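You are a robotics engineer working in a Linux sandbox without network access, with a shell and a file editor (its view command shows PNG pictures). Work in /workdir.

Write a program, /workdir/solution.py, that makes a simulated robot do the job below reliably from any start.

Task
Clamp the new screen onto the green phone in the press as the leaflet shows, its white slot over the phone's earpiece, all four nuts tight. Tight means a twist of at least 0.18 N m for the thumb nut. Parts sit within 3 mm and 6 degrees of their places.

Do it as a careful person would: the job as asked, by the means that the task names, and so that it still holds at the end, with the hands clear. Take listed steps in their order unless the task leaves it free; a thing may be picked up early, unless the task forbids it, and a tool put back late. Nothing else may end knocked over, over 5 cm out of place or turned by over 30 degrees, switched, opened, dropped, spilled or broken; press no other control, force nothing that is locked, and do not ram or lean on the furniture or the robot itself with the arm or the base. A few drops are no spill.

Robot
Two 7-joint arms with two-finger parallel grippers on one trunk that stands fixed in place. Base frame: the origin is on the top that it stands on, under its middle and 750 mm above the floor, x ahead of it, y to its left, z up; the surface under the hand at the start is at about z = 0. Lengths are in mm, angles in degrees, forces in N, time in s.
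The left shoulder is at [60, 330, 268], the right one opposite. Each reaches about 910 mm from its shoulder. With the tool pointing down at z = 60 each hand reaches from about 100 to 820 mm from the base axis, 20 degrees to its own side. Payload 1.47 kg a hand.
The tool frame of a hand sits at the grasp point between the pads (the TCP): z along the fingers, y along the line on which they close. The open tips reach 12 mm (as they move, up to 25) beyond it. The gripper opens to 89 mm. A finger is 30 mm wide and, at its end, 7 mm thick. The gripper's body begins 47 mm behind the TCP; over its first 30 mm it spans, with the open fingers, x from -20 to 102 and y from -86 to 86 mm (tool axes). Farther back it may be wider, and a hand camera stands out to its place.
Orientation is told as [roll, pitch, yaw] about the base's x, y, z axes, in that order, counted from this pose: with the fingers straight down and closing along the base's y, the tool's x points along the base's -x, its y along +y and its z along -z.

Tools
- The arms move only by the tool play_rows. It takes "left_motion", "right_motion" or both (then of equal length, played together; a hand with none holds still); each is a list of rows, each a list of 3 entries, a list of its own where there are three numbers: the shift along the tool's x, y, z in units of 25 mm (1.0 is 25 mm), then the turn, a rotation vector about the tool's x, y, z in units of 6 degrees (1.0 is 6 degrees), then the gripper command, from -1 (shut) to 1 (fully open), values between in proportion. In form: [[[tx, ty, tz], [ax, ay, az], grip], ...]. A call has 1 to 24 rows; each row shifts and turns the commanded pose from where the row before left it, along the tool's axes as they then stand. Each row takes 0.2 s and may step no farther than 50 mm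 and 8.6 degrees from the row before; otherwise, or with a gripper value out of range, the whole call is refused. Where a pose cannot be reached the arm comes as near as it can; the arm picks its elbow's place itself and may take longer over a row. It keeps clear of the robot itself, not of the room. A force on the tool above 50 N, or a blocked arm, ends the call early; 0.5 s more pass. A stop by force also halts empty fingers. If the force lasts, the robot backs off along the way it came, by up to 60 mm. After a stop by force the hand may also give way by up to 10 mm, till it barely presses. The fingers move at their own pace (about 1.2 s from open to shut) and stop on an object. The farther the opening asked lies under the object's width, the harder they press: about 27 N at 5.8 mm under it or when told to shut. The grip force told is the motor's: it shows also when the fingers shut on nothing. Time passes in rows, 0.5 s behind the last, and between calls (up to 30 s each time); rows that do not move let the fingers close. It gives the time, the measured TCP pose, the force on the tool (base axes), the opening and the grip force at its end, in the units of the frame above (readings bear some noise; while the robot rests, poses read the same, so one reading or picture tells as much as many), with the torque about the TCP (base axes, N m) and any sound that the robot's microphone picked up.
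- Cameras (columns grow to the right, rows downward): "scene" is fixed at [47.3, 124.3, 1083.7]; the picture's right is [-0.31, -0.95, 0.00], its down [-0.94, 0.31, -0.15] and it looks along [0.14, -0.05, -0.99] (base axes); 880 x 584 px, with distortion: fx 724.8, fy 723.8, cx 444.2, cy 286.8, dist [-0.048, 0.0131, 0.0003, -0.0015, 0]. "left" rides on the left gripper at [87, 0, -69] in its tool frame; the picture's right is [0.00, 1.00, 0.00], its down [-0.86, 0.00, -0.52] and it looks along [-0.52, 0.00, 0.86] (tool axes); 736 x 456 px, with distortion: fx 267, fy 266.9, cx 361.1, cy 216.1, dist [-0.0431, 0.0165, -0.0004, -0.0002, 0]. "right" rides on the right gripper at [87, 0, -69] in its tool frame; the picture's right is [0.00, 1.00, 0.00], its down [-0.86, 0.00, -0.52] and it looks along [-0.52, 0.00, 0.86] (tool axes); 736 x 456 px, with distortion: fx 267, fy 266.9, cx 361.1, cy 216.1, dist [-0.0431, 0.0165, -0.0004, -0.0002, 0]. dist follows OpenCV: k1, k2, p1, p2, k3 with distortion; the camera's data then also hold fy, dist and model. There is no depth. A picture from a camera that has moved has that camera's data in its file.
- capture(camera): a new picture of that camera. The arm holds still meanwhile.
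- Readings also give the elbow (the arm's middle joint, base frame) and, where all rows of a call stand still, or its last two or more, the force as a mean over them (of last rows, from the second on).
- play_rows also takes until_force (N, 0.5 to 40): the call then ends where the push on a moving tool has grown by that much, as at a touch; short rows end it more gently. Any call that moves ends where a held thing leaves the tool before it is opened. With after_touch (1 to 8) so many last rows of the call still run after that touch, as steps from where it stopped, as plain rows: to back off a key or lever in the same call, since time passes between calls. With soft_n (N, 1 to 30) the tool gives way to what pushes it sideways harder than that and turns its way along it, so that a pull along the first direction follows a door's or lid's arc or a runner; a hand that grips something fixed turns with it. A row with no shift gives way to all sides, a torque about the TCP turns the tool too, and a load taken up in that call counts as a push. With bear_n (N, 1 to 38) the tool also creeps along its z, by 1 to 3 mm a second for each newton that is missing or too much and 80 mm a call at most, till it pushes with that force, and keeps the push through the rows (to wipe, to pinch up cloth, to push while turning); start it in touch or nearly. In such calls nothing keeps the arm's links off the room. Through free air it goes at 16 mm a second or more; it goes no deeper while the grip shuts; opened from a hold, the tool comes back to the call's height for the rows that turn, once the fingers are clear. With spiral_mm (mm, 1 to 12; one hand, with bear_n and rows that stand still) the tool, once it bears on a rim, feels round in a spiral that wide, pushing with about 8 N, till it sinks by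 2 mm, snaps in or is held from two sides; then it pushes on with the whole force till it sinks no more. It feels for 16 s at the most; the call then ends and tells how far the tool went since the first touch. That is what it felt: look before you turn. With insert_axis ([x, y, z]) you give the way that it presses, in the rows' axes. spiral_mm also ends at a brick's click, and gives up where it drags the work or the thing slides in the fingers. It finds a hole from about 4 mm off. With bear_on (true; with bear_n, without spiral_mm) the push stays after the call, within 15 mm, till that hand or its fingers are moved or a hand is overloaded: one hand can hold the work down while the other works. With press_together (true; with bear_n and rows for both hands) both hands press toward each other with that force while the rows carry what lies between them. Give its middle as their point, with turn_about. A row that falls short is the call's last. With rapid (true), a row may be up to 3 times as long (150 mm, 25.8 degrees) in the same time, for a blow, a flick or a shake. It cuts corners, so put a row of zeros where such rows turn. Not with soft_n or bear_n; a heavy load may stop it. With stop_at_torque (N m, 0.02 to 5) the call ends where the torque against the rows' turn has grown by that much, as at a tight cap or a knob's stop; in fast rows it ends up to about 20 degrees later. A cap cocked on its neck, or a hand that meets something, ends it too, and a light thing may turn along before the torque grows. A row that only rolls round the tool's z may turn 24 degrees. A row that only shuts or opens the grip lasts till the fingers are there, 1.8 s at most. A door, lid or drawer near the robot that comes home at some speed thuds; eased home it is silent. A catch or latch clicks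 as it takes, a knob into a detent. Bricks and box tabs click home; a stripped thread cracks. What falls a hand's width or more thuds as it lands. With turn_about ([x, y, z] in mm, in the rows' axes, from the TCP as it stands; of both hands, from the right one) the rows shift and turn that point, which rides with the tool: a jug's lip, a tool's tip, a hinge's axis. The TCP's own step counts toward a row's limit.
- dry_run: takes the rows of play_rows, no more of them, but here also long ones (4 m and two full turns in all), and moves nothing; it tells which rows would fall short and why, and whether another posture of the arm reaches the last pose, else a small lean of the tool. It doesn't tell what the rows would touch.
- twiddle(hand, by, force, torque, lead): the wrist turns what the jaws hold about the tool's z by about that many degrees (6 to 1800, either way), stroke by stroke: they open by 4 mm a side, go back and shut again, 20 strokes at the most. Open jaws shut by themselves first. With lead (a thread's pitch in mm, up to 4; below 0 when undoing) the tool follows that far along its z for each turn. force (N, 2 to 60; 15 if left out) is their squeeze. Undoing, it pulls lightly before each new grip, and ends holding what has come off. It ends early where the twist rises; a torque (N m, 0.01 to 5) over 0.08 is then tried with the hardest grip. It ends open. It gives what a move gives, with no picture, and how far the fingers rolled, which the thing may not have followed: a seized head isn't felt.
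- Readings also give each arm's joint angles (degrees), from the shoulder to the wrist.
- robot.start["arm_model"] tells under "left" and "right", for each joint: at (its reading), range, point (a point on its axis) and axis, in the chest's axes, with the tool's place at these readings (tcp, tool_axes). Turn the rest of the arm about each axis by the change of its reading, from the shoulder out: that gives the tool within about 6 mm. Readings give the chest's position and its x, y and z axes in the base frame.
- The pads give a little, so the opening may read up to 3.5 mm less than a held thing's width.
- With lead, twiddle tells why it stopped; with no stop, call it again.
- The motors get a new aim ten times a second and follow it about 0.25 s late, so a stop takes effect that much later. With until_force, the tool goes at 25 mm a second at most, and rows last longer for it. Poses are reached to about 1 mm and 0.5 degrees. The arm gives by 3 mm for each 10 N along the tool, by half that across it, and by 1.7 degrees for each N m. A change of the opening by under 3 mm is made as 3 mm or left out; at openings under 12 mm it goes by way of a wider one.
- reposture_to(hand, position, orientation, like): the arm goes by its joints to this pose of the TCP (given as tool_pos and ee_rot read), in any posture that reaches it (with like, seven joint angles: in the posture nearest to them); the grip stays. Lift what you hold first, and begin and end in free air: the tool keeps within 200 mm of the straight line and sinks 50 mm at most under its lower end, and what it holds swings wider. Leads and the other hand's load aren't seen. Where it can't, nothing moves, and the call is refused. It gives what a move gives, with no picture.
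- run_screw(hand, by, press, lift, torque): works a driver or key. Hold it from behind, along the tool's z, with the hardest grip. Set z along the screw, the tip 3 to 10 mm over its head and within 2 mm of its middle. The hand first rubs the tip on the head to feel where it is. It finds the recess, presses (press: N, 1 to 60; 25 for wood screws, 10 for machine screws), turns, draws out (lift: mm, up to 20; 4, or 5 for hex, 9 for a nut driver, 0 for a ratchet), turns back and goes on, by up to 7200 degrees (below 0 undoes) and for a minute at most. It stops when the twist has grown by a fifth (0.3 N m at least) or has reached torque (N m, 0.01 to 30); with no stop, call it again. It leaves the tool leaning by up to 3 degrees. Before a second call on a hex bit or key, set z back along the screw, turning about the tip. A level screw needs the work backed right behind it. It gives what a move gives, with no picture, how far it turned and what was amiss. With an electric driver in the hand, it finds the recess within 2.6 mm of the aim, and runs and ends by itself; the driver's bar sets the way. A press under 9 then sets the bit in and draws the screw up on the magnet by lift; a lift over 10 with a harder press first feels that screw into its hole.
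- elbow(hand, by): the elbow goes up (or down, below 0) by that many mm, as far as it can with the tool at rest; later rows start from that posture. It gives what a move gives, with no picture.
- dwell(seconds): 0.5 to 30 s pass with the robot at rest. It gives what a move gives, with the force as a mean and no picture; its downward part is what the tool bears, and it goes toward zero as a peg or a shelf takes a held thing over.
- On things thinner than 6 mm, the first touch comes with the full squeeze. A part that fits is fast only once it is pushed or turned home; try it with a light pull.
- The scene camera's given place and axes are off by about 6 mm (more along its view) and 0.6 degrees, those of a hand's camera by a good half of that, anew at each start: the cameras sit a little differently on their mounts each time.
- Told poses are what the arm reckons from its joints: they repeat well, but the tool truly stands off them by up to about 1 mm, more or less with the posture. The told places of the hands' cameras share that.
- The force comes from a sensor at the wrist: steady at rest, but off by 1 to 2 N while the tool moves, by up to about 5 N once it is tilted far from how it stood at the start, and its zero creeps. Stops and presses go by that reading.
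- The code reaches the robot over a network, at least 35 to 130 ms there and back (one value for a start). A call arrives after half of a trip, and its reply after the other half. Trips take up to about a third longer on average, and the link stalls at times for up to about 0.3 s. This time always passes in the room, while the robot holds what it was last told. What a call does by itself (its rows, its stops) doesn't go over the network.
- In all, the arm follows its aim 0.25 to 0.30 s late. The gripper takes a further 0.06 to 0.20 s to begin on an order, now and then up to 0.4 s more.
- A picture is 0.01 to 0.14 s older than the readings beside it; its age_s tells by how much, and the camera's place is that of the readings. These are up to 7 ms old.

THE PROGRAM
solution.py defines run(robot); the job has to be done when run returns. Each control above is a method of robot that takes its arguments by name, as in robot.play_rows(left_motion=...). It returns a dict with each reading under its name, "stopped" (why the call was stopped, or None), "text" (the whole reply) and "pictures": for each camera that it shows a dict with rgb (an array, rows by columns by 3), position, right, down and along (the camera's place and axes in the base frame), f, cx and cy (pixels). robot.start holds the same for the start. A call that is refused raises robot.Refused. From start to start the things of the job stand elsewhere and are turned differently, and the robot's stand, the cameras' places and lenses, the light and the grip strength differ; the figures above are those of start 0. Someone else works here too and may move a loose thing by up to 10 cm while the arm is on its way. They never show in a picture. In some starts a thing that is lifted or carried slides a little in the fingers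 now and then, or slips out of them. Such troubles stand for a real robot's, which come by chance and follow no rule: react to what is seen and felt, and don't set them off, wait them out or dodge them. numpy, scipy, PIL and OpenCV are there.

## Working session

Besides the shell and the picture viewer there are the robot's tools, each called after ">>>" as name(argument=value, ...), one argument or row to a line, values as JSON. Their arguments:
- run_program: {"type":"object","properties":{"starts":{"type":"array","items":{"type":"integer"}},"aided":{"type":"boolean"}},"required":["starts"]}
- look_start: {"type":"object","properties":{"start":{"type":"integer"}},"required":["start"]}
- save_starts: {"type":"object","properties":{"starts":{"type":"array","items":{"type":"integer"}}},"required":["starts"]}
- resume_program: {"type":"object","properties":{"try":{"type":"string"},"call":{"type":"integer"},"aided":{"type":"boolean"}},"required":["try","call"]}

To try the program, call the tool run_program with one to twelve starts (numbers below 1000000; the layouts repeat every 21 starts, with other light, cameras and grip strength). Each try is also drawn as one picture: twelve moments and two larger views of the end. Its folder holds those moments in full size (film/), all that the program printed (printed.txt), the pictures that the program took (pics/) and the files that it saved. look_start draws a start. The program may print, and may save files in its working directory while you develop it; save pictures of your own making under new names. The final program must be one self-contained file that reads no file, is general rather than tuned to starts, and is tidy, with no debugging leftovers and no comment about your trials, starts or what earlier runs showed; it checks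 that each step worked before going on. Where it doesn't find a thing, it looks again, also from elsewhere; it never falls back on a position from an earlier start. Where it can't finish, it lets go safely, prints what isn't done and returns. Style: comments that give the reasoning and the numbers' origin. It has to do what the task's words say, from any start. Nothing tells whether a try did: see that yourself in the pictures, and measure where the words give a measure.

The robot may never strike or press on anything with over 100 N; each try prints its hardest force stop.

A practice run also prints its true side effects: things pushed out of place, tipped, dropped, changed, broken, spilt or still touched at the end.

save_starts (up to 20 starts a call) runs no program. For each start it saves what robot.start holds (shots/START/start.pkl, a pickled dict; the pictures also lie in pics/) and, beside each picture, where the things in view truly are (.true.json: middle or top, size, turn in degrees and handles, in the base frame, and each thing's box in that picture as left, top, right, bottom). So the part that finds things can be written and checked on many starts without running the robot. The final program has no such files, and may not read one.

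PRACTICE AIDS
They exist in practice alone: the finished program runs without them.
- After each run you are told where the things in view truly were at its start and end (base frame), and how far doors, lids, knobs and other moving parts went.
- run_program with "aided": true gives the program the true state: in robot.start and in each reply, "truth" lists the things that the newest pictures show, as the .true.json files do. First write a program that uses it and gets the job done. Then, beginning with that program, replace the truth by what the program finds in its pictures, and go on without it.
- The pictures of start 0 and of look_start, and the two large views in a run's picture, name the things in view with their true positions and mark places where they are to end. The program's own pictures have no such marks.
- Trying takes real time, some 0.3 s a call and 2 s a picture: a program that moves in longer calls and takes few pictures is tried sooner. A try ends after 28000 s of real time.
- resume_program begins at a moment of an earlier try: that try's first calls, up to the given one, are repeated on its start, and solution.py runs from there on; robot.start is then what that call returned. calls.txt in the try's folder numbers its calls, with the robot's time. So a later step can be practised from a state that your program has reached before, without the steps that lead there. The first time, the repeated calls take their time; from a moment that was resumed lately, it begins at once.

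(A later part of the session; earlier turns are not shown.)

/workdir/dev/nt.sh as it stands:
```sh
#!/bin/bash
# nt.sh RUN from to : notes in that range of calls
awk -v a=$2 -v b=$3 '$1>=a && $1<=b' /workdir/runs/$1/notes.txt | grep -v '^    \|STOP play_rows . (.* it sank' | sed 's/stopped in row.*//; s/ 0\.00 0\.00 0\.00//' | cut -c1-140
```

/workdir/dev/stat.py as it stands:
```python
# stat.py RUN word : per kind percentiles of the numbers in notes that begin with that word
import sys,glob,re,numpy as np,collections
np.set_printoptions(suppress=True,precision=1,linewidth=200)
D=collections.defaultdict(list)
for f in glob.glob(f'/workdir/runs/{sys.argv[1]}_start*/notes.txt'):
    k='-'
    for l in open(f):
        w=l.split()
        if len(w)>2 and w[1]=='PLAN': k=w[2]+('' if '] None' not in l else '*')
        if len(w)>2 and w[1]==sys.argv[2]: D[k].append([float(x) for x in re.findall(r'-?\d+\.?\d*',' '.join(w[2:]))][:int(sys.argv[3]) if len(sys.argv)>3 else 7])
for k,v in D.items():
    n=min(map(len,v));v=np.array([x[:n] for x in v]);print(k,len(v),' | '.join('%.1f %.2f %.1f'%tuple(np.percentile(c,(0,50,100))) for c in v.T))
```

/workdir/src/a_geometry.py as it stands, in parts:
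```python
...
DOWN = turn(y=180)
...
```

>>> run_program(
  starts=[138,146],
  aided=true,
)

```text
start 138: the program ran to its end; ended at 1871 s after 1064 calls; force stops 0; side effects: none; picture: runs/032_start138/film.png
truly, at the start (base frame, mm): press base middle [148.0, -111.0, 32.0], turned 175.0 degrees; corner stop middle [142.0, 21.0, 10.0], turned -75.0 degrees; corner stop middle [242.0, -351.0, 10.0], turned -24.0 degrees; corner stop middle [184.0, -262.0, 10.0], turned -96.0 degrees; corner stop middle [202.0, 6.0, 10.0], turned -114.0 degrees; silicone pad middle [464.0, -210.0, 3.0], turned -93.0 degrees; screenless phone middle [198.0, 213.0, 4.0], turned -85.0 degrees; new screen middle [354.0, 180.0, 13.0], turned -90.0 degrees; press plate middle [452.0, 125.0, 5.0], turned -76.0 degrees; clamp bar middle [351.0, -162.0, 6.0], turned -91.0 degrees; clamp bar middle [424.0, -96.0, 6.0], turned -106.0 degrees; thick washer middle [242.0, -297.0, 12.0], turned -90.0 degrees; thick washer middle [292.0, -297.0, 12.0], turned -90.0 degrees; thick washer middle [342.0, -297.0, 12.0], turned -90.0 degrees; thick washer middle [392.0, -297.0, 12.0], turned -90.0 degrees; thumb nut middle [389.0, -410.0, 8.0], turned 159.0 degrees
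truly, at the end (base frame, mm): press base middle [148.0, -111.0, 32.0], turned 175.0 degrees; corner stop middle [319.0, -110.0, 10.0], turned -89.0 degrees; corner stop middle [332.0, -356.0, 10.0], turned -34.0 degrees; corner stop middle [212.0, -149.0, 24.0], turned -96.0 degrees; corner stop middle [218.0, -85.0, 24.0], turned -6.0 degrees; silicone pad middle [464.0, -210.0, 3.0], turned -93.0 degrees; screenless phone middle [198.0, 213.0, 4.0], turned -85.0 degrees; new screen middle [354.0, 180.0, 13.0], turned -90.0 degrees; press plate middle [452.0, 125.0, 5.0], turned -76.0 degrees; clamp bar middle [351.0, -162.0, 6.0], turned -91.0 degrees; clamp bar middle [424.0, -96.0, 6.0], turned -106.0 degrees; thick washer middle [242.0, -297.0, 12.0], turned -90.0 degrees; thick washer middle [291.0, -297.0, 12.0], turned -90.0 degrees; thick washer middle [342.0, -297.0, 12.0], turned -90.0 degrees; thick washer middle [392.0, -297.0, 12.0], turned -90.0 degrees; thumb nut middle [389.0, -410.0, 8.0], turned 159.0 degrees
Not done (a stop is nowhere to be seen): 2 stop to put on, 1 pad to put on, 1 phone to put on, 1 screen to put on, 1 plate to put on, 2 bar to put on, 4 washer to put on, 4 nut to put on

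start 146: the program ran to its end; ended at 1958 s after 834 calls; force stops 0; side effects: none; picture: runs/032_start146/film.png
truly, at the start (base frame, mm): press base middle [349.0, 207.0, 32.0], turned 177.0 degrees; corner stop middle [110.0, 127.0, 10.0], turned -18.0 degrees; corner stop middle [155.0, 350.0, 10.0], turned 176.0 degrees; corner stop middle [186.0, 148.0, 10.0], turned -153.0 degrees; corner stop middle [171.0, 283.0, 10.0], turned 52.0 degrees; silicone pad middle [459.0, -7.0, 3.0], turned -85.0 degrees; screenless phone middle [159.0, 458.0, 4.0], turned -24.0 degrees; new screen middle [350.0, 382.0, 13.0], turned -89.0 degrees; press plate middle [535.0, 463.0, 5.0], turned -111.0 degrees; clamp bar middle [333.0, 55.0, 6.0], turned -147.0 degrees; clamp bar middle [274.0, -55.0, 6.0], turned -89.0 degrees; thick washer middle [242.0, -97.0, 12.0], turned -90.0 degrees; thick washer middle [292.0, -97.0, 12.0], turned -90.0 degrees; thick washer middle [342.0, -97.0, 12.0], turned -90.0 degrees; thick washer middle [392.0, -97.0, 12.0], turned -90.0 degrees; thumb nut middle [375.0, -205.0, 8.0], turned -80.0 degrees
truly, at the end (base frame, mm): press base middle [348.0, 206.0, 32.0], turned 177.0 degrees; corner stop middle [414.0, 171.0, 24.0], turned -93.0 degrees; corner stop middle [282.0, 242.0, 24.0], turned 87.0 degrees; corner stop middle [279.0, 177.0, 24.0], turned 177.0 degrees; corner stop middle [417.0, 235.0, 24.0], turned -1.0 degrees; silicone pad middle [350.0, 205.0, 16.0], turned -3.0 degrees; screenless phone middle [349.0, 206.0, 23.0], turned -3.0 degrees; press plate middle [350.0, 206.0, 33.0], turned 177.0 degrees; clamp bar middle [389.0, 204.0, 44.0], turned 177.0 degrees; clamp bar middle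 [309.0, 208.0, 44.0], turned -3.0 degrees; thumb nut middle [386.0, 156.0, 61.0], turned -156.0 degrees; thumb nut middle [390.0, 252.0, 62.0], turned -70.0 degrees; thumb nut middle [306.0, 160.0, 61.0], turned 139.0 degrees; thumb nut middle [310.0, 256.0, 62.0], turned 103.0 degrees; eyepiece middle [382.0, -725.0, 22.0], turned -90.0 degrees; zoom barrel middle [477.0, -730.0, 51.0], turned -90.0 degrees
The screen is clamped on the phone, and all four nuts are tight.
```

```bash
cd /workdir && cat > dev/sum.sh <<'E'
#!/bin/bash
# sum.sh RUN [n] : setbacks and last lines of each try of that run
for d in /workdir/runs/$1_start${3:-*}; do echo "== $(basename $d) $(tail -1 $d/calls.txt | cut -d' ' -f1-3) $(tail -1 $d/notes.txt) refused $(grep -c REFUSED $d/notes.txt) $(grep -o 'DONE\|GAVE UP' $d/notes.txt)"
awk '/ PLAN /{p=$3" "substr($4,1,1)} /SETBACK|LAY DOWN|SOUND|Error|REFOUND|50 N|blocked/{print "  ["p"] "$0}' $d/notes.txt | sed 's/SETBACK //; s/hand did not get where it should//; s/stopped in row//; s/; the commanded.*//; s/(left hand)//; s/(right hand)//' | cut -c1-125 | head -${2:-14}; done
E
dev/sum.sh 032; python3 dev/stat.py 032 press 5 | head -3; dev/nt.sh 032_start138 20 140 | grep -v "follow\|held\|SNAP" | head -50
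```

```text
== 032_start138 1058 1871.0 s cpu 107 refused 6 GAVE UP
  [stop l] 63 LAY DOWN [330 -118 0.00]
  [stop l] 67 the stop has slid in the fingers
  [stop l] 124 a stop is nowhere to be seen
  [stop l] 166 the left  ( 6 : the held thing left the tool; the com
  [stop l] 232 a stop is nowhere to be seen
  [stop l] 317 REFOUND stop [282 -310 15.7] 80 None 0.52 [[[269 -320 12.0] 7 0.00]]
  [stop l] 396 a stop is nowhere to be seen
  [stop l] 445 a stop is nowhere to be seen
  [stop l] 506 REFOUND stop [315 -115 19.0] 180 None 0.45 [[[319 -110 10.0] 0 0.00]]
  [stop l] 514 the stop is not where it was
  [stop l] 563 a stop is nowhere to be seen
  [stop l] 612 a stop is nowhere to be seen
  [stop l] 664 a stop is nowhere to be seen
  [stop l] 715 a stop is nowhere to be seen
== 032_start146 826 1958.1 s cpu 70 refused 8 DONE
  [stop r] 96 there is no free way for the right hand
  [stop r] 109 there is no free way for the right hand
  [stop r] 184 the right  ( 7 : the force on the tool changed by as
  [stop r] 231 REFOUND stop [411 89 19.0] 180 None 0.46 [[[404 88 10.0] 0 0.00]]
  [stop l] 236 the stop is not where it was
  [stop l] 279 REFOUND stop [401 99 0.00] 0.00 None 0.86 [[[404 88 10.0] 0 0.00]]
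  [screen l] 367 the fingers did not get hold of the screen
  [screen l] 375 REFOUND screen [354 383 12.0] 0.00 None 0.89 [[[354 383 13.0] 0 12.0]]
  [screen l] 386 the fingers did not get hold of the screen
  [screen l] 394 REFOUND screen [337 383 12.0] 0.00 None 0.90 [[[337 383 13.0] 0 12.0]]
  [nut l] 611 the left  ( 9 : the held thing left the tool; the com
  [nut l] 618 REFOUND nut [440 -64 0.00] 0.00 None 0.88 [[[375 -205 8.0] 0 0.00]]
  [nut l] 631 the left  ( 5 : the held thing left the tool; the com
  [nut l] 638 REFOUND nut [498 -28 16.0] 180 None 0.76 [[[375 -205 8.0] 0 0.00]]
stop 18 -0.7 -0.10 1.3 | -0.5 0.05 0.4 | -0.3 0.03 0.3 | -0.0 0.25 0.5 | 0.6 0.79 0.9
pad 3 -0.4 0.28 0.5 | -0.1 -0.07 0.3 | -0.0 -0.02 0.3 | -0.1 0.09 0.1 | 0.7 0.80 0.8
phone 3 -0.1 0.09 0.2 | -0.2 -0.12 0.4 | -0.1 -0.05 0.1 | -0.3 -0.12 -0.0 | 0.8 0.81 0.8
24 FOUND 19
44 PLAN stop left [152 15.7 0.00] 1 0.99 0.00 0.00 [76 -2.2 -1.2 160 -0.11 22 88]
59 grip 0.00 [0.10 0.20 0.50]
63 LAY DOWN [330 -118 0.00]
67 SETBACK the stop has slid in the fingers
74 sightings [0.41 314 -115 19.0 -0.00] [0.21 77 -63 12.7 0.00] [0.10 70 -144 14.4 0.00]
98 sightings [0.47 313 -116 19.0 -0.00] [0.17 77 -63 15.0 0.00] [0.17 69 -144 14.7 0.00]
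104 sightings [0.34 314 -115 0.00 0.00] [0.14 70 -144 12.4 0.00] [0.14 77 -63 14.7 0.00]
111 sightings [0.14 228 -78 16.1 0.00] [0.10 220 -159 14.1 0.00] [0.08 70 -144 13.9 0.00]
117 sightings [0.36 197 3.0 0.00 0.00] [0.16 220 -159 16.7 0.00] [0.08 70 -144 11.8 0.00]
124 sightings [0.43 315 -115 19.0 -0.00] [0.14 77 -63 14.8 0.00] [0.13 70 -144 13.8 0.00]
124 SETBACK a stop is nowhere to be seen
124 PLAN stop right [207 -4.7 0.00] 2 0.79 0.00 0.00 [67 4.1 0.01 152 -0.02 24 0.88]
133 grip 0.00 [-0.20 -0.10 0.90]
136 press [-0.60 -0.27 -0.07] 0.44 0.71
138 press [0.47 -0.50 -0.23] 0.50 0.55
140 down [-0.03 0.44 11.0] [-0.50 -0.20 0.70] True
```

```bash
cd /workdir; ls; wc -l src/*.py; cat dev/build.sh
```

```text
__pycache__
bak
dev
pics
runs
shots
show_truth.py
solution.py
src
start0
   138 src/a_geometry.py
   185 src/b_shapes.py
   232 src/c_vision.py
   300 src/d_finding.py
   151 src/e_room.py
   284 src/f_arms.py
   247 src/g_plans.py
   255 src/h_bench.py
    94 src/i_planner.py
   205 src/j_errand.py
   188 src/k_job.py
  2279 total
#!/bin/bash
# build.sh dev  -> with logging; build.sh -> final (note() lines removed)
cd /workdir
if [ "$1" = dev ]; then cat src/*.py dev/tail.py > solution.py
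else cat src/*.py | grep -v '^ *note(' > solution.py; fi
python3 -m py_compile solution.py && wc -l solution.py
```

```bash
cd /workdir; cat src/a_*.py src/b_*.py src/c_*.py
```

```text
"""Builds up the phone press as its leaflet shows: corner stops, pad, phone, screen, plate, bars, washers
and nuts, and then tightens the nuts crosswise.

The hands' cameras survey the table and are calibrated on the parts themselves. Each part is measured
again from close by, carried by whichever arm reaches both it and its seat (or else by way of the table),
set in by feel, and checked in a picture. A part that was moved or has slipped is searched for, and
turned back on its feet if need be.
"""
import collections
import contextlib
import functools
import itertools
import re

import cv2
import numpy as np
from scipy import ndimage
from scipy.spatial import ConvexHull
from scipy.spatial.transform import Rotation


# --------------------------------------------------------------------------------------
# Poses: 4 x 4 matrices, in mm; angles are in degrees throughout.
# --------------------------------------------------------------------------------------

def frame(position=(0, 0, 0), axes=None):
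    pose = np.eye(4)
    pose[:3, 3] = position
    if axes is not None:
        pose[:3, :3] = axes
    return pose


def shift(x=0.0, y=0.0, z=0.0):
    return frame((x, y, z))


def twist(motion):
    """A pose from six numbers: a shift and a rotation vector."""
    return frame(motion[:3], cv2.Rodrigues(np.radians(np.array(motion[3:], float)))[0])


def untwist(pose):
    return np.r_[pose[:3, 3], Rotation.from_matrix(pose[:3, :3]).as_rotvec(degrees=True)]


def turn(x=0.0, y=0.0, z=0.0):
    return twist((0, 0, 0, x, y, z))


def upright(x, y, yaw=0.0, z=0.0):
    return twist((x, y, z, 0, 0, yaw))


def inverse(pose):
    return np.linalg.inv(pose)


def nudged(pose, motion):
    """The pose shifted along the base's axes, and turned about them where it stands."""
    step = twist(motion)
    return frame(place_of(pose) + place_of(step), step[:3, :3] @ pose[:3, :3])


def tilt_up(way):
    """The least turn that makes a direction point straight up."""
    axis = np.cross(way, (0, 0, 1))
    angle = np.degrees(np.arctan2(norm(axis), way[2]))
    return turn(*angle * unit(axis)) if norm(axis) > 1e-6 else turn(x=angle)


def apply(pose, points):
    return np.asarray(points, float) @ pose[:3, :3].T + pose[:3, 3]


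def place_of(pose):
    return pose[:3, 3]


def yaw_of(pose):
    return np.degrees(np.arctan2(pose[1, 0], pose[0, 0]))


def lean_of(pose):
    """How far a pose's z axis is from the vertical, up or down."""
    return np.degrees(np.arccos(min(1.0, abs(pose[2, 2]))))


def wrap(angle, period=360.0):
    return (angle + period / 2) % period - period / 2


def norm(vectors):
    return np.linalg.norm(vectors, axis=-1)


def unit(vectors):
    return vectors / np.maximum(norm(vectors), 1e-9)[..., None]


def apart(a, b):
    """The distance and the angle between two poses."""
    step = untwist(inverse(a) @ b)
    return norm(step[:3]), norm(step[3:])


def blend(a, b, share):
    return a @ twist(share * untwist(inverse(a) @ b))


def raised(pose, by):
    return shift(z=by) @ pose


def at_least(pose, z):
    return raised(pose, max(z - pose[2, 3], 0))


def backed(tool, by):
    """A tool's pose drawn back along its fingers."""
    return tool @ shift(z=-by)


def ramp(value, zero, one):
    """A soft threshold: 0 at `zero` and beyond, 1 at `one` and beyond."""
    return np.clip((value - zero) / (one - zero), 0, 1)


# The tool with its fingers straight down, from which the robot counts its orientation.
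DOWN = turn(y=180)


def tool_pose(position, roll_pitch_yaw):
    return frame(position, Rotation.from_euler('xyz', roll_pitch_yaw, degrees=True).as_matrix()) @ DOWN


def roll_pitch_yaw(pose):
    return Rotation.from_matrix((pose @ DOWN)[:3, :3]).as_euler('xyz', degrees=True)


# --------------------------------------------------------------------------------------
# Shapes. All sizes were measured in close pictures of the kit and of the hand.
# --------------------------------------------------------------------------------------

def oblong(length, width, radius=0.0, at=(0, 0)):
    """The outline of a rectangle with rounded corners, anticlockwise."""
    points = []
    for k, (sx, sy) in enumerate(((1, 1), (-1, 1), (-1, -1), (1, -1))):
        for angle in np.radians(90 * k + np.linspace(0, 90, 4 if radius else 1)):
            points.append((sx * (length / 2 - radius) + radius * np.cos(angle),
                           sy * (width / 2 - radius) + radius * np.sin(angle)))
    return np.array(points) + at


def disc(diameter, at=(0, 0), sides=24):
    """A polygon whose sides, where edges are sampled, touch the circle."""
    angles = np.arange(sides) * 2 * np.pi / sides
    return diameter / 2 / np.cos(np.pi / sides) * np.c_[np.cos(angles), np.sin(angles)] + at


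def at_height(outline, z):
    return np.c_[outline, np.full(len(outline), float(z))]


def prism(outline, low, high):
    return np.r_[at_height(outline, low), at_height(outline, high)]


class Shape:
    """Convex solids, which hide and obstruct, and samples of the edges that pictures show.

    An edge sample is a point, the edge's direction, the normals of the two faces that meet
    there, and 1 if the edge is sharp or 0 if it shows only as an outline.
    """

    def __init__(self, spacing=4.0):
        self.spacing = spacing
        self.corners, self.planes = [], []
        self.edges = np.zeros((0, 13))

    def solid(self, corners):
        self.corners.append(corners)
        self.planes.append(np.unique(ConvexHull(corners).equations.round(6), axis=0))
        return self

    def edge(self, a, b, normal1, normal2, sharp=1):
        # Long edges are sampled more thinly, so that short ones keep their say in a fit.
        count = int(np.clip(round(norm(b - a) / self.spacing), 1, 14))
        points = a + (b - a) * ((np.arange(count) + 0.5) / count)[:, None]
        rest = np.r_[unit(b - a), normal1, normal2, sharp]
        self.edges = np.r_[self.edges, np.c_[points, np.tile(rest, (count, 1))]]

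    def walls(self, *levels):
        """The edges of an upright body that is given as (outline, z) from its foot up."""
        rings = [at_height(outline, z) for outline, z in levels]
        count = len(rings[0])
        sides = [unit(np.cross(np.roll(a, -1, 0) - a, b - a)) for a, b in zip(rings, rings[1:])]
        faces = [np.tile((0, 0, -1), (count, 1))] + sides + [np.tile((0, 0, 1), (count, 1))]
        for k, ring in enumerate(rings):
            for i in range(count):
                j = (i + 1) % count
                if faces[k][i] @ faces[k + 1][i] < 0.99:
                    self.edge(ring[i], ring[j], faces[k][i], faces[k + 1][i])
                if k and ring[0, 2] - rings[k - 1][0, 2] > 3:
                    self.edge(rings[k - 1][j], ring[j], faces[k][i], faces[k][j],
                              faces[k][i] @ faces[k][j] < 0.5)
        return self

    def body(self, *levels):
        return self.solid(np.concatenate([at_height(*level) for level in levels])).walls(*levels)

    def block(self, outline, low, high):
        return self.body((outline, low), (outline, high))

    def mark(self, outline, z, facing=1):
        """The rim of a hole or of a patch on a face that looks up (or down)."""
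        rim = at_height(outline, z)
        for a, b in zip(rim, np.roll(rim, -1, 0)):
            self.edge(a, b, (0, 0, facing), (0, 0, facing))
        return self

    def hides(self, eye, points):
        """Which of the points lie in or behind a solid, seen from `eye` (all in own axes)."""
        hidden = np.zeros(len(points), bool)
        for planes in self.planes:
            # Shrunk by 0.3 mm, so that a solid doesn't hide the edges on its own faces.
            start = planes[:, :3] @ eye + planes[:, 3] + 0.3
            rate = (points - eye) @ planes[:, :3].T
            rate[abs(rate) < 1e-9] = 1e-9
            enter = np.where(rate < 0, -start / rate, 0).max(1)
            leave = np.where(rate > 0, -start / rate, 1).min(1)
            hidden |= np.maximum(enter, 0) < np.minimum(leave, 1)
        return hidden


BASE_TOP, PEG_TOP, STUD_TOP = 14.0, 27.0, 64.0
CORNERS = ((1, 1), (-1, 1), (-1, -1), (1, -1))
PEGS = np.array(CORNERS) * (75.5, 40.5)
STUDS = np.array(CORNERS) * (40.0, 48.0)


def press_shape():
    shape = Shape().block(oblong(190, 130, 6), 0, BASE_TOP)
    for peg, stud in zip(PEGS, STUDS):
        shape.body((oblong(8, 8, at=peg), BASE_TOP), (oblong(8, 8, at=peg), PEG_TOP - 2),
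                   (oblong(6, 6, at=peg), PEG_TOP))
        shape.body((disc(7.5, stud, 12), BASE_TOP), (disc(7.5, stud, 12), STUD_TOP - 2),
                   (disc(6, stud, 12), STUD_TOP))
    return shape


def stop_shape():
    """A square socket at the origin; its arms reach along -x and -y and are chamfered inside."""
    def outline(inner):
        return np.array([(8, 8), (-8, 8), (-8, 1), (-24, 1), (-24, inner), (inner, inner),
                         (inner, -24), (1, -24), (1, -8), (8, -8)], float)
    shape = Shape(2.5).walls((outline(-8), 0), (outline(-8), 16.6), (outline(-5.6), 19))
    for block in (oblong(16, 16), oblong(25, 9, at=(-11.5, -3.5)), oblong(9, 25, at=(-3.5, -11.5))):
        shape.solid(np.r_[prism(block, 0, 16.6), at_height(np.where(block == -8, -5.6, block), 19)])
    return shape.mark(oblong(8.4, 8.4), 19).mark(oblong(8.4, 8.4), 0, -1)


def holed(shape, diameter, height, places=((0, 0),)):
    for at in places:
        shape.mark(disc(diameter, at, 16), height).mark(disc(diameter, at, 16), 0, -1)
    return shape


PANEL, BATTERY = oblong(104, 54, at=(-7.7, 0)), oblong(24, 14, at=(-31.7, 0))
EARPIECE, SLOT = oblong(5, 18, at=(57.7, 0)), oblong(3.2, 18, at=(57.8, 0))
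SHAPES = {
    'press': press_shape(),
    'stop': stop_shape(),
    'pad': Shape().block(oblong(132, 62, 4), 0, 6),
    'phone': Shape().block(oblong(134, 64, 7), 0, 8).mark(PANEL, 6.5).mark(BATTERY, 6.5).mark(EARPIECE, 6.5),
    'screen': Shape().block(oblong(131, 61, 6), 0, 2).mark(SLOT, 2),
    'plate': Shape().block(oblong(132, 62, 4), 0, 10),
    'bar': holed(Shape().block(oblong(124, 24), 0, 12), 10, 12, ((48, 0), (-48, 0))),
    'washer': holed(Shape().block(disc(20), 0, 4), 9, 4),
    'nut': holed(Shape().block(disc(16), 0, 6).block(disc(28), 6, 16), 8.8, 16),
}

HEIGHT = {kind: max(corners[:, 2].max() for corners in shape.corners) for kind, shape in SHAPES.items()}


def lowest_point(kind, pose):
    return apply(pose, np.concatenate(SHAPES[kind].corners))[:, 2].min()


def lying(kind, up):
    """A part's pose on the table with that direction of its own pointing up, its middle over the origin."""
    corners = apply(tilt_up(up), np.concatenate(SHAPES[kind].corners))
    low, high = corners.min(0), corners.max(0)
    return shift(*-(low + high)[:2] / 2, -low[2]) @ tilt_up(up)


OPEN = 89.0


def tip_reach(opening):
    """How far the tips stand beyond the TCP: the fingers swing on links of 55 mm."""
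    return np.sqrt(55 ** 2 - ((opening - 17.9) / 2) ** 2) - 29.6


def finger_sections(opening):
    """A finger's sections from its tip up, as (half width, inner y, outer y, z) at both ends."""
    y, z = opening / 2, tip_reach(opening)
    return (((15, y, y + 7.5, z), (15, y, y + 7.5, z - 7)),
            ((15, y, y + 14, z - 7), (15, y, y + 17, z - 42)),
            ((19, y, y + 17, z - 42), (19, y, y + 36, z - 62)),
            ((19, y, y + 36, z - 62), (19, min(y, 20), y + 42, -77)))


@functools.lru_cache(maxsize=None)
def hand_shape(opening, margin=1.5):
    """What of the hand its own camera sees, grown by a margin, in the tool frame."""
    shape = Shape().solid(prism(oblong(66 + 2 * margin, 120), -140, margin - 47))
    for side in (1, -1):
        for section in finger_sections(opening):
            shape.solid(np.array([(sx * (half + margin), side * y, z + grow * margin)
                                  for (half, inner, outer, z), grow in zip(section, (1, -1))
                                  for sx in (1, -1) for y in (inner - margin, outer + margin)]))
    return shape


# --------------------------------------------------------------------------------------
# Pictures, and fitting shapes to their edges.
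# --------------------------------------------------------------------------------------

# A hand's camera in the tool frame, as the robot's readings give it.
CAMERA = frame((87, 0, -70), np.array([(0, 1, 0), (-0.8560, 0, -0.5170), (-0.5170, 0, 0.8560)]).T)


class Mount:
    """What is learnt of a hand's camera: how it sits, how the arm stands off, how it sees the wood."""

    def __init__(self):
        self.camera, self.arm = np.eye(4), np.eye(4)
        self.known = False
        self.wood = None


class View:
    """A picture of a hand's camera."""

    def __init__(self, picture, mount, opening):
        self.rgb = picture['rgb']
        axes = np.array([picture['right'], picture['down'], picture['along']]).T
        self.told = frame(picture['position'], Rotation.from_matrix(axes).as_matrix())
        self.mount, self.opening = mount, opening
        self.focal = np.array([picture['f'], picture.get('fy', picture['f'])])
        self.centre = np.array([picture['cx'], picture['cy']])
        self.distortion = picture.get('dist', (0, 0, 0, 0, 0))
        # Blur mixes light, not pixel values: only in linear light does an edge stay in its place.
        self.light = cv2.GaussianBlur((self.rgb.astype(np.float32) / 255) ** 2.2, (0, 0), 0.6)
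        self.cache = {}

    @property
    def pose(self):
        return self.mount.arm @ self.told @ self.mount.camera

    @property
    def tool(self):
        return self.mount.arm @ self.told @ inverse(CAMERA)

    @property
    def hand(self):
        """The hand as a thing that hides others; widely, while the camera's place on it is unsure."""
        return hand_shape(round(self.opening), 1.5 if self.mount.known else 6.0), self.tool

    def pixels(self, points, camera=None):
        """Where points of the base frame show; those behind the camera fall far outside."""
        camera = self.pose if camera is None else camera
        seen = (points - camera[:3, 3]) @ camera[:3, :3]
        depth = np.maximum(seen[..., 2], 1e-3)
        x, y = seen[..., 0] / depth, seen[..., 1] / depth
        k1, k2, p1, p2, k3 = self.distortion
        r = np.minimum(x * x + y * y, 4.0)
        radial = 1 + r * (k1 + r * (k2 + r * k3))
        bent = np.stack([x * radial + 2 * p1 * x * y + p2 * (r + 2 * x * x),
                         y * radial + p1 * (r + 2 * y * y) + 2 * p2 * x * y], -1)
        return np.clip(self.centre + self.focal * bent, -1e4, 1e4)

    def within(self, pixels, margin=4):
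        size = np.array(self.rgb.shape[1::-1])
        return ((pixels > margin) & (pixels < size - 1 - margin)).all(-1)

    def cover(self, things):
        """A picture that is 1 where the things, each a (shape, pose), stand."""
        mask = np.zeros(self.rgb.shape[:2], np.uint8)
        camera = self.pose
        for shape, pose in things:
            for corners in shape.corners:
                # Filled with points, as the lens bends long edges and parts may lie behind it.
                pairs = corners[:, None] + (corners - corners[:, None]) * np.linspace(0, 0.5, 5)[:, None, None, None]
                points = apply(pose, (pairs if len(corners) <= 8 else corners).reshape(-1, 3))
                points = points[(points - place_of(camera)) @ camera[:3, 2] > 10]
                if len(points):
                    fill(mask, self.pixels(points, camera))
        return mask

    @property
    def open_view(self):
        """1 where the picture isn't taken up by the hand."""
        if self.cache.get('known') != self.mount.known:
            self.cache.update(known=self.mount.known, open=1 - self.cover([self.hand]).astype(np.float32))
        return self.cache['open']

    @property
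    def tints(self):
        """Red over green, blue over green and brightness, as logarithms: shade changes only the last."""
        red, green, blue = cv2.split(np.log(self.light + 0.004))
        return np.dstack([red - green, blue - green, (red + green + blue) / 3])

    def colour(self, name):
        """How much each pixel looks like that stuff, from 0 to 1."""
        if name not in self.cache:
            self.cache.update(colours(*cv2.split(self.tints - self.mount.wood)))
        return self.cache[name]


def colours(red, blue, bright):
    """Sorts tints that are taken relative to the table's wood, which undoes a camera's colour cast.

    As (red, blue) the stuffs lie at: yellow plastic and brass (0, -1.4), the pad (1.5, 0), the bars
    (-2, 1.9), the press (-0.85, 0.8), and all that is white, grey or black (-0.45, 0.6). The
    thresholds run about midway between them. Brass that glares drifts to (-0.55, 0), and the wood's
    grain runs out to (0.18, -0.32).
    """
    grain = np.clip((0.18 * red - 0.32 * blue) / 0.135, -0.3, 1)
    wood = ramp(np.hypot(red - 0.18 * grain, blue + 0.32 * grain), 0.32, 0.18)
    # Light and dark are judged against the wood nearby, since the lighting is uneven.
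    bright = bright - cv2.blur(wood * bright, (101, 101)) / (cv2.blur(wood, (101, 101)) + 0.05)
    grey = ramp(np.hypot(red + 0.55, blue - 0.7), 0.6, 0.4)
    teal = grey * ramp(red, -0.55, -0.7) * ramp(bright, -2.0, -1.4)
    orange = ramp(red, 0.35, 0.55) * ramp(red, 1.3, 1.1) * ramp(blue, 0.0, -0.2)
    found = {
        'wood': wood,
        'yellow': ramp(-blue - 1.2 * np.clip(red, -0.55, 0), 0.42, 0.75) * ramp(red, 0.9, 0.6),
        'red': ramp(red, 0.8, 1.15) * ramp(blue, -0.6, -0.35),
        'blue': ramp(blue, 1.1, 1.45),
        'teal': teal,
        'orange': orange,
        'dark': grey * ramp(bright, -1.0, -1.6),
        'light': grey * ramp(bright, -1.5, -0.9),
        'white': grey * ramp(red, -0.7, -0.55) * ramp(bright, -0.5, 0.2),
        'grey': np.maximum(grey, orange),
    }
    return {name: share.astype(np.float32) for name, share in found.items()}


def fill(mask, pixels):
    cv2.fillConvexPoly(mask, cv2.convexHull((16 * pixels).round().astype(np.int32)), 1, shift=4)


def sample(image, pixels, outside=0.0, smooth=cv2.INTER_LINEAR):
    """The image's values at an array of pixel places of two dimensions."""
    return cv2.remap(image, pixels.astype(np.float32), None, smooth,
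                     borderMode=cv2.BORDER_CONSTANT, borderValue=(outside,) * 4)


def hidden_by(things, eye, points):
    hidden = np.zeros(len(points), bool)
    for shape, pose in things:
        back = inverse(pose)
        hidden |= shape.hides(apply(back, eye), apply(back, points))
    return hidden


class Sight:
    """The edges of one shape that one view shows, and where the picture has them."""

    def __init__(self, view, shape, pose, others=()):
        self.view = view
        eye = place_of(view.pose)
        own_eye = apply(inverse(pose), eye)
        edges = shape.edges
        toward = unit(own_eye - edges[:, :3])
        facing1, facing2 = (toward * edges[:, 6:9]).sum(1), (toward * edges[:, 9:12]).sum(1)
        shows = ((facing1 > 0) != (facing2 > 0)) | ((edges[:, 12] > 0) & (np.maximum(facing1, facing2) > 0))
        self.outline = ((facing1 > 0) != (facing2 > 0))[shows]
        edges = edges[shows]
        points = apply(pose, edges[:, :3])
        clear = ~shape.hides(own_eye, edges[:, :3]) | (edges[:, 6:9] == edges[:, 9:12]).all(1)
        total = clear.sum()
        clear &= view.within(view.pixels(points)) & ~hidden_by([view.hand, *others], eye, points)
        self.share = clear.sum() / max(total, 1)
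        self.points, self.ways, self.outline = edges[clear, :3], edges[clear, 3:6], self.outline[clear]
        self.weight = np.zeros(len(self.points))

    def seek(self, pose, camera, reach):
        """Finds each sample's edge in the picture, at most `reach` pixels across from it."""
        view = self.view
        pixels = view.pixels(apply(pose, self.points), camera)
        along = unit(view.pixels(apply(pose, self.points + 0.1 * self.ways), camera) - pixels)
        self.across = along[:, ::-1] * (-1, 1)
        steps = np.arange(-reach - 1, reach + 1.01, 0.5)
        lines = pixels[:, None] + self.across[:, None] * steps[:, None]
        profile = sum(sample(view.light, lines + k * along[:, None], smooth=cv2.INTER_CUBIC) for k in (-1, 0, 1)) / 3
        # The step in the light, relative to the light there: about 1 for a plain edge.
        slope = norm(profile[:, 2:] - profile[:, :-2]) * 4 / (abs(profile.mean((1, 2)))[:, None] + 0.006) ** 0.75
        before, here, after, steps = slope[:, :-2], slope[:, 1:-1], slope[:, 2:], steps[2:-2]
        merit = np.where((here >= before) & (here > after), here * np.exp(-(steps / reach) ** 2), 0)
        best = np.arange(len(merit)), merit.argmax(1)
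        bend = np.minimum(before[best] - 2 * here[best] + after[best], -1e-6)
        offset = steps[best[1]] + 0.25 * (before[best] - after[best]) / bend
        strength = np.where(merit[best] > 0, here[best], 0)
        self.weight = np.where(strength > 0.3, np.minimum(strength / 1.5, 1), 0)
        self.found = pixels + self.across * np.clip(offset, -reach, reach)[:, None]

    def misses(self, pose, camera):
        return ((self.view.pixels(apply(pose, self.points), camera) - self.found) * self.across).sum(1)


def adjust(sights, poses, spread, reaches):
    """Finds the numbers x for which the shapes' edges lie best on the pictures' edges.

    poses(x) gives a (shape's pose, camera's pose) for each sight. `spread` is how far each
    number is expected to be from zero; zero holds it. The search narrows through `reaches`.
    """
    spread = np.array(spread, float)
    x, free = np.zeros(len(spread)), np.flatnonzero(spread)
    used = [k for k, sight in enumerate(sights) if len(sight.points)]

    def misses(x):
        pairs = poses(x)
        return np.concatenate([sights[k].misses(*pairs[k]) for k in used])

    for reach in reaches if used else ():
        pairs = poses(x)
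        for k in used:
            sights[k].seek(*pairs[k], reach)
        trust = np.concatenate([sights[k].weight for k in used]) ** 2
        miss = misses(x)
        slopes = np.array([(misses(x + 0.01 * np.eye(len(x))[i]) - miss) / 0.01 for i in free]).T
        step = np.zeros(len(free))
        for _ in range(5):
            # Cauchy weights shed the samples that found another edge. A sample counts as good to a
            # pixel only, because neighbouring samples share their errors.
            weight = trust / (1 + ((miss + slopes @ step) / (reach / 4)) ** 2)
            prior = spread[free] ** -2.0
            step = -np.linalg.solve(slopes.T @ (slopes * weight[:, None]) + np.diag(prior),
                                    slopes.T @ (weight * miss) + prior * x[free])
        x[free] += step
    return x


def agreement(sights, pose):
    """The share of the edges in view that the pictures have within a pixel of their place."""
    hits = []
    for sight in sights:
        if len(sight.points):
            sight.seek(pose, None, 2.0)
            hits.append((sight.weight > 0) & (abs(sight.misses(pose, None)) < 0.9))
    return np.concatenate(hits).mean() if hits else 0.0
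```

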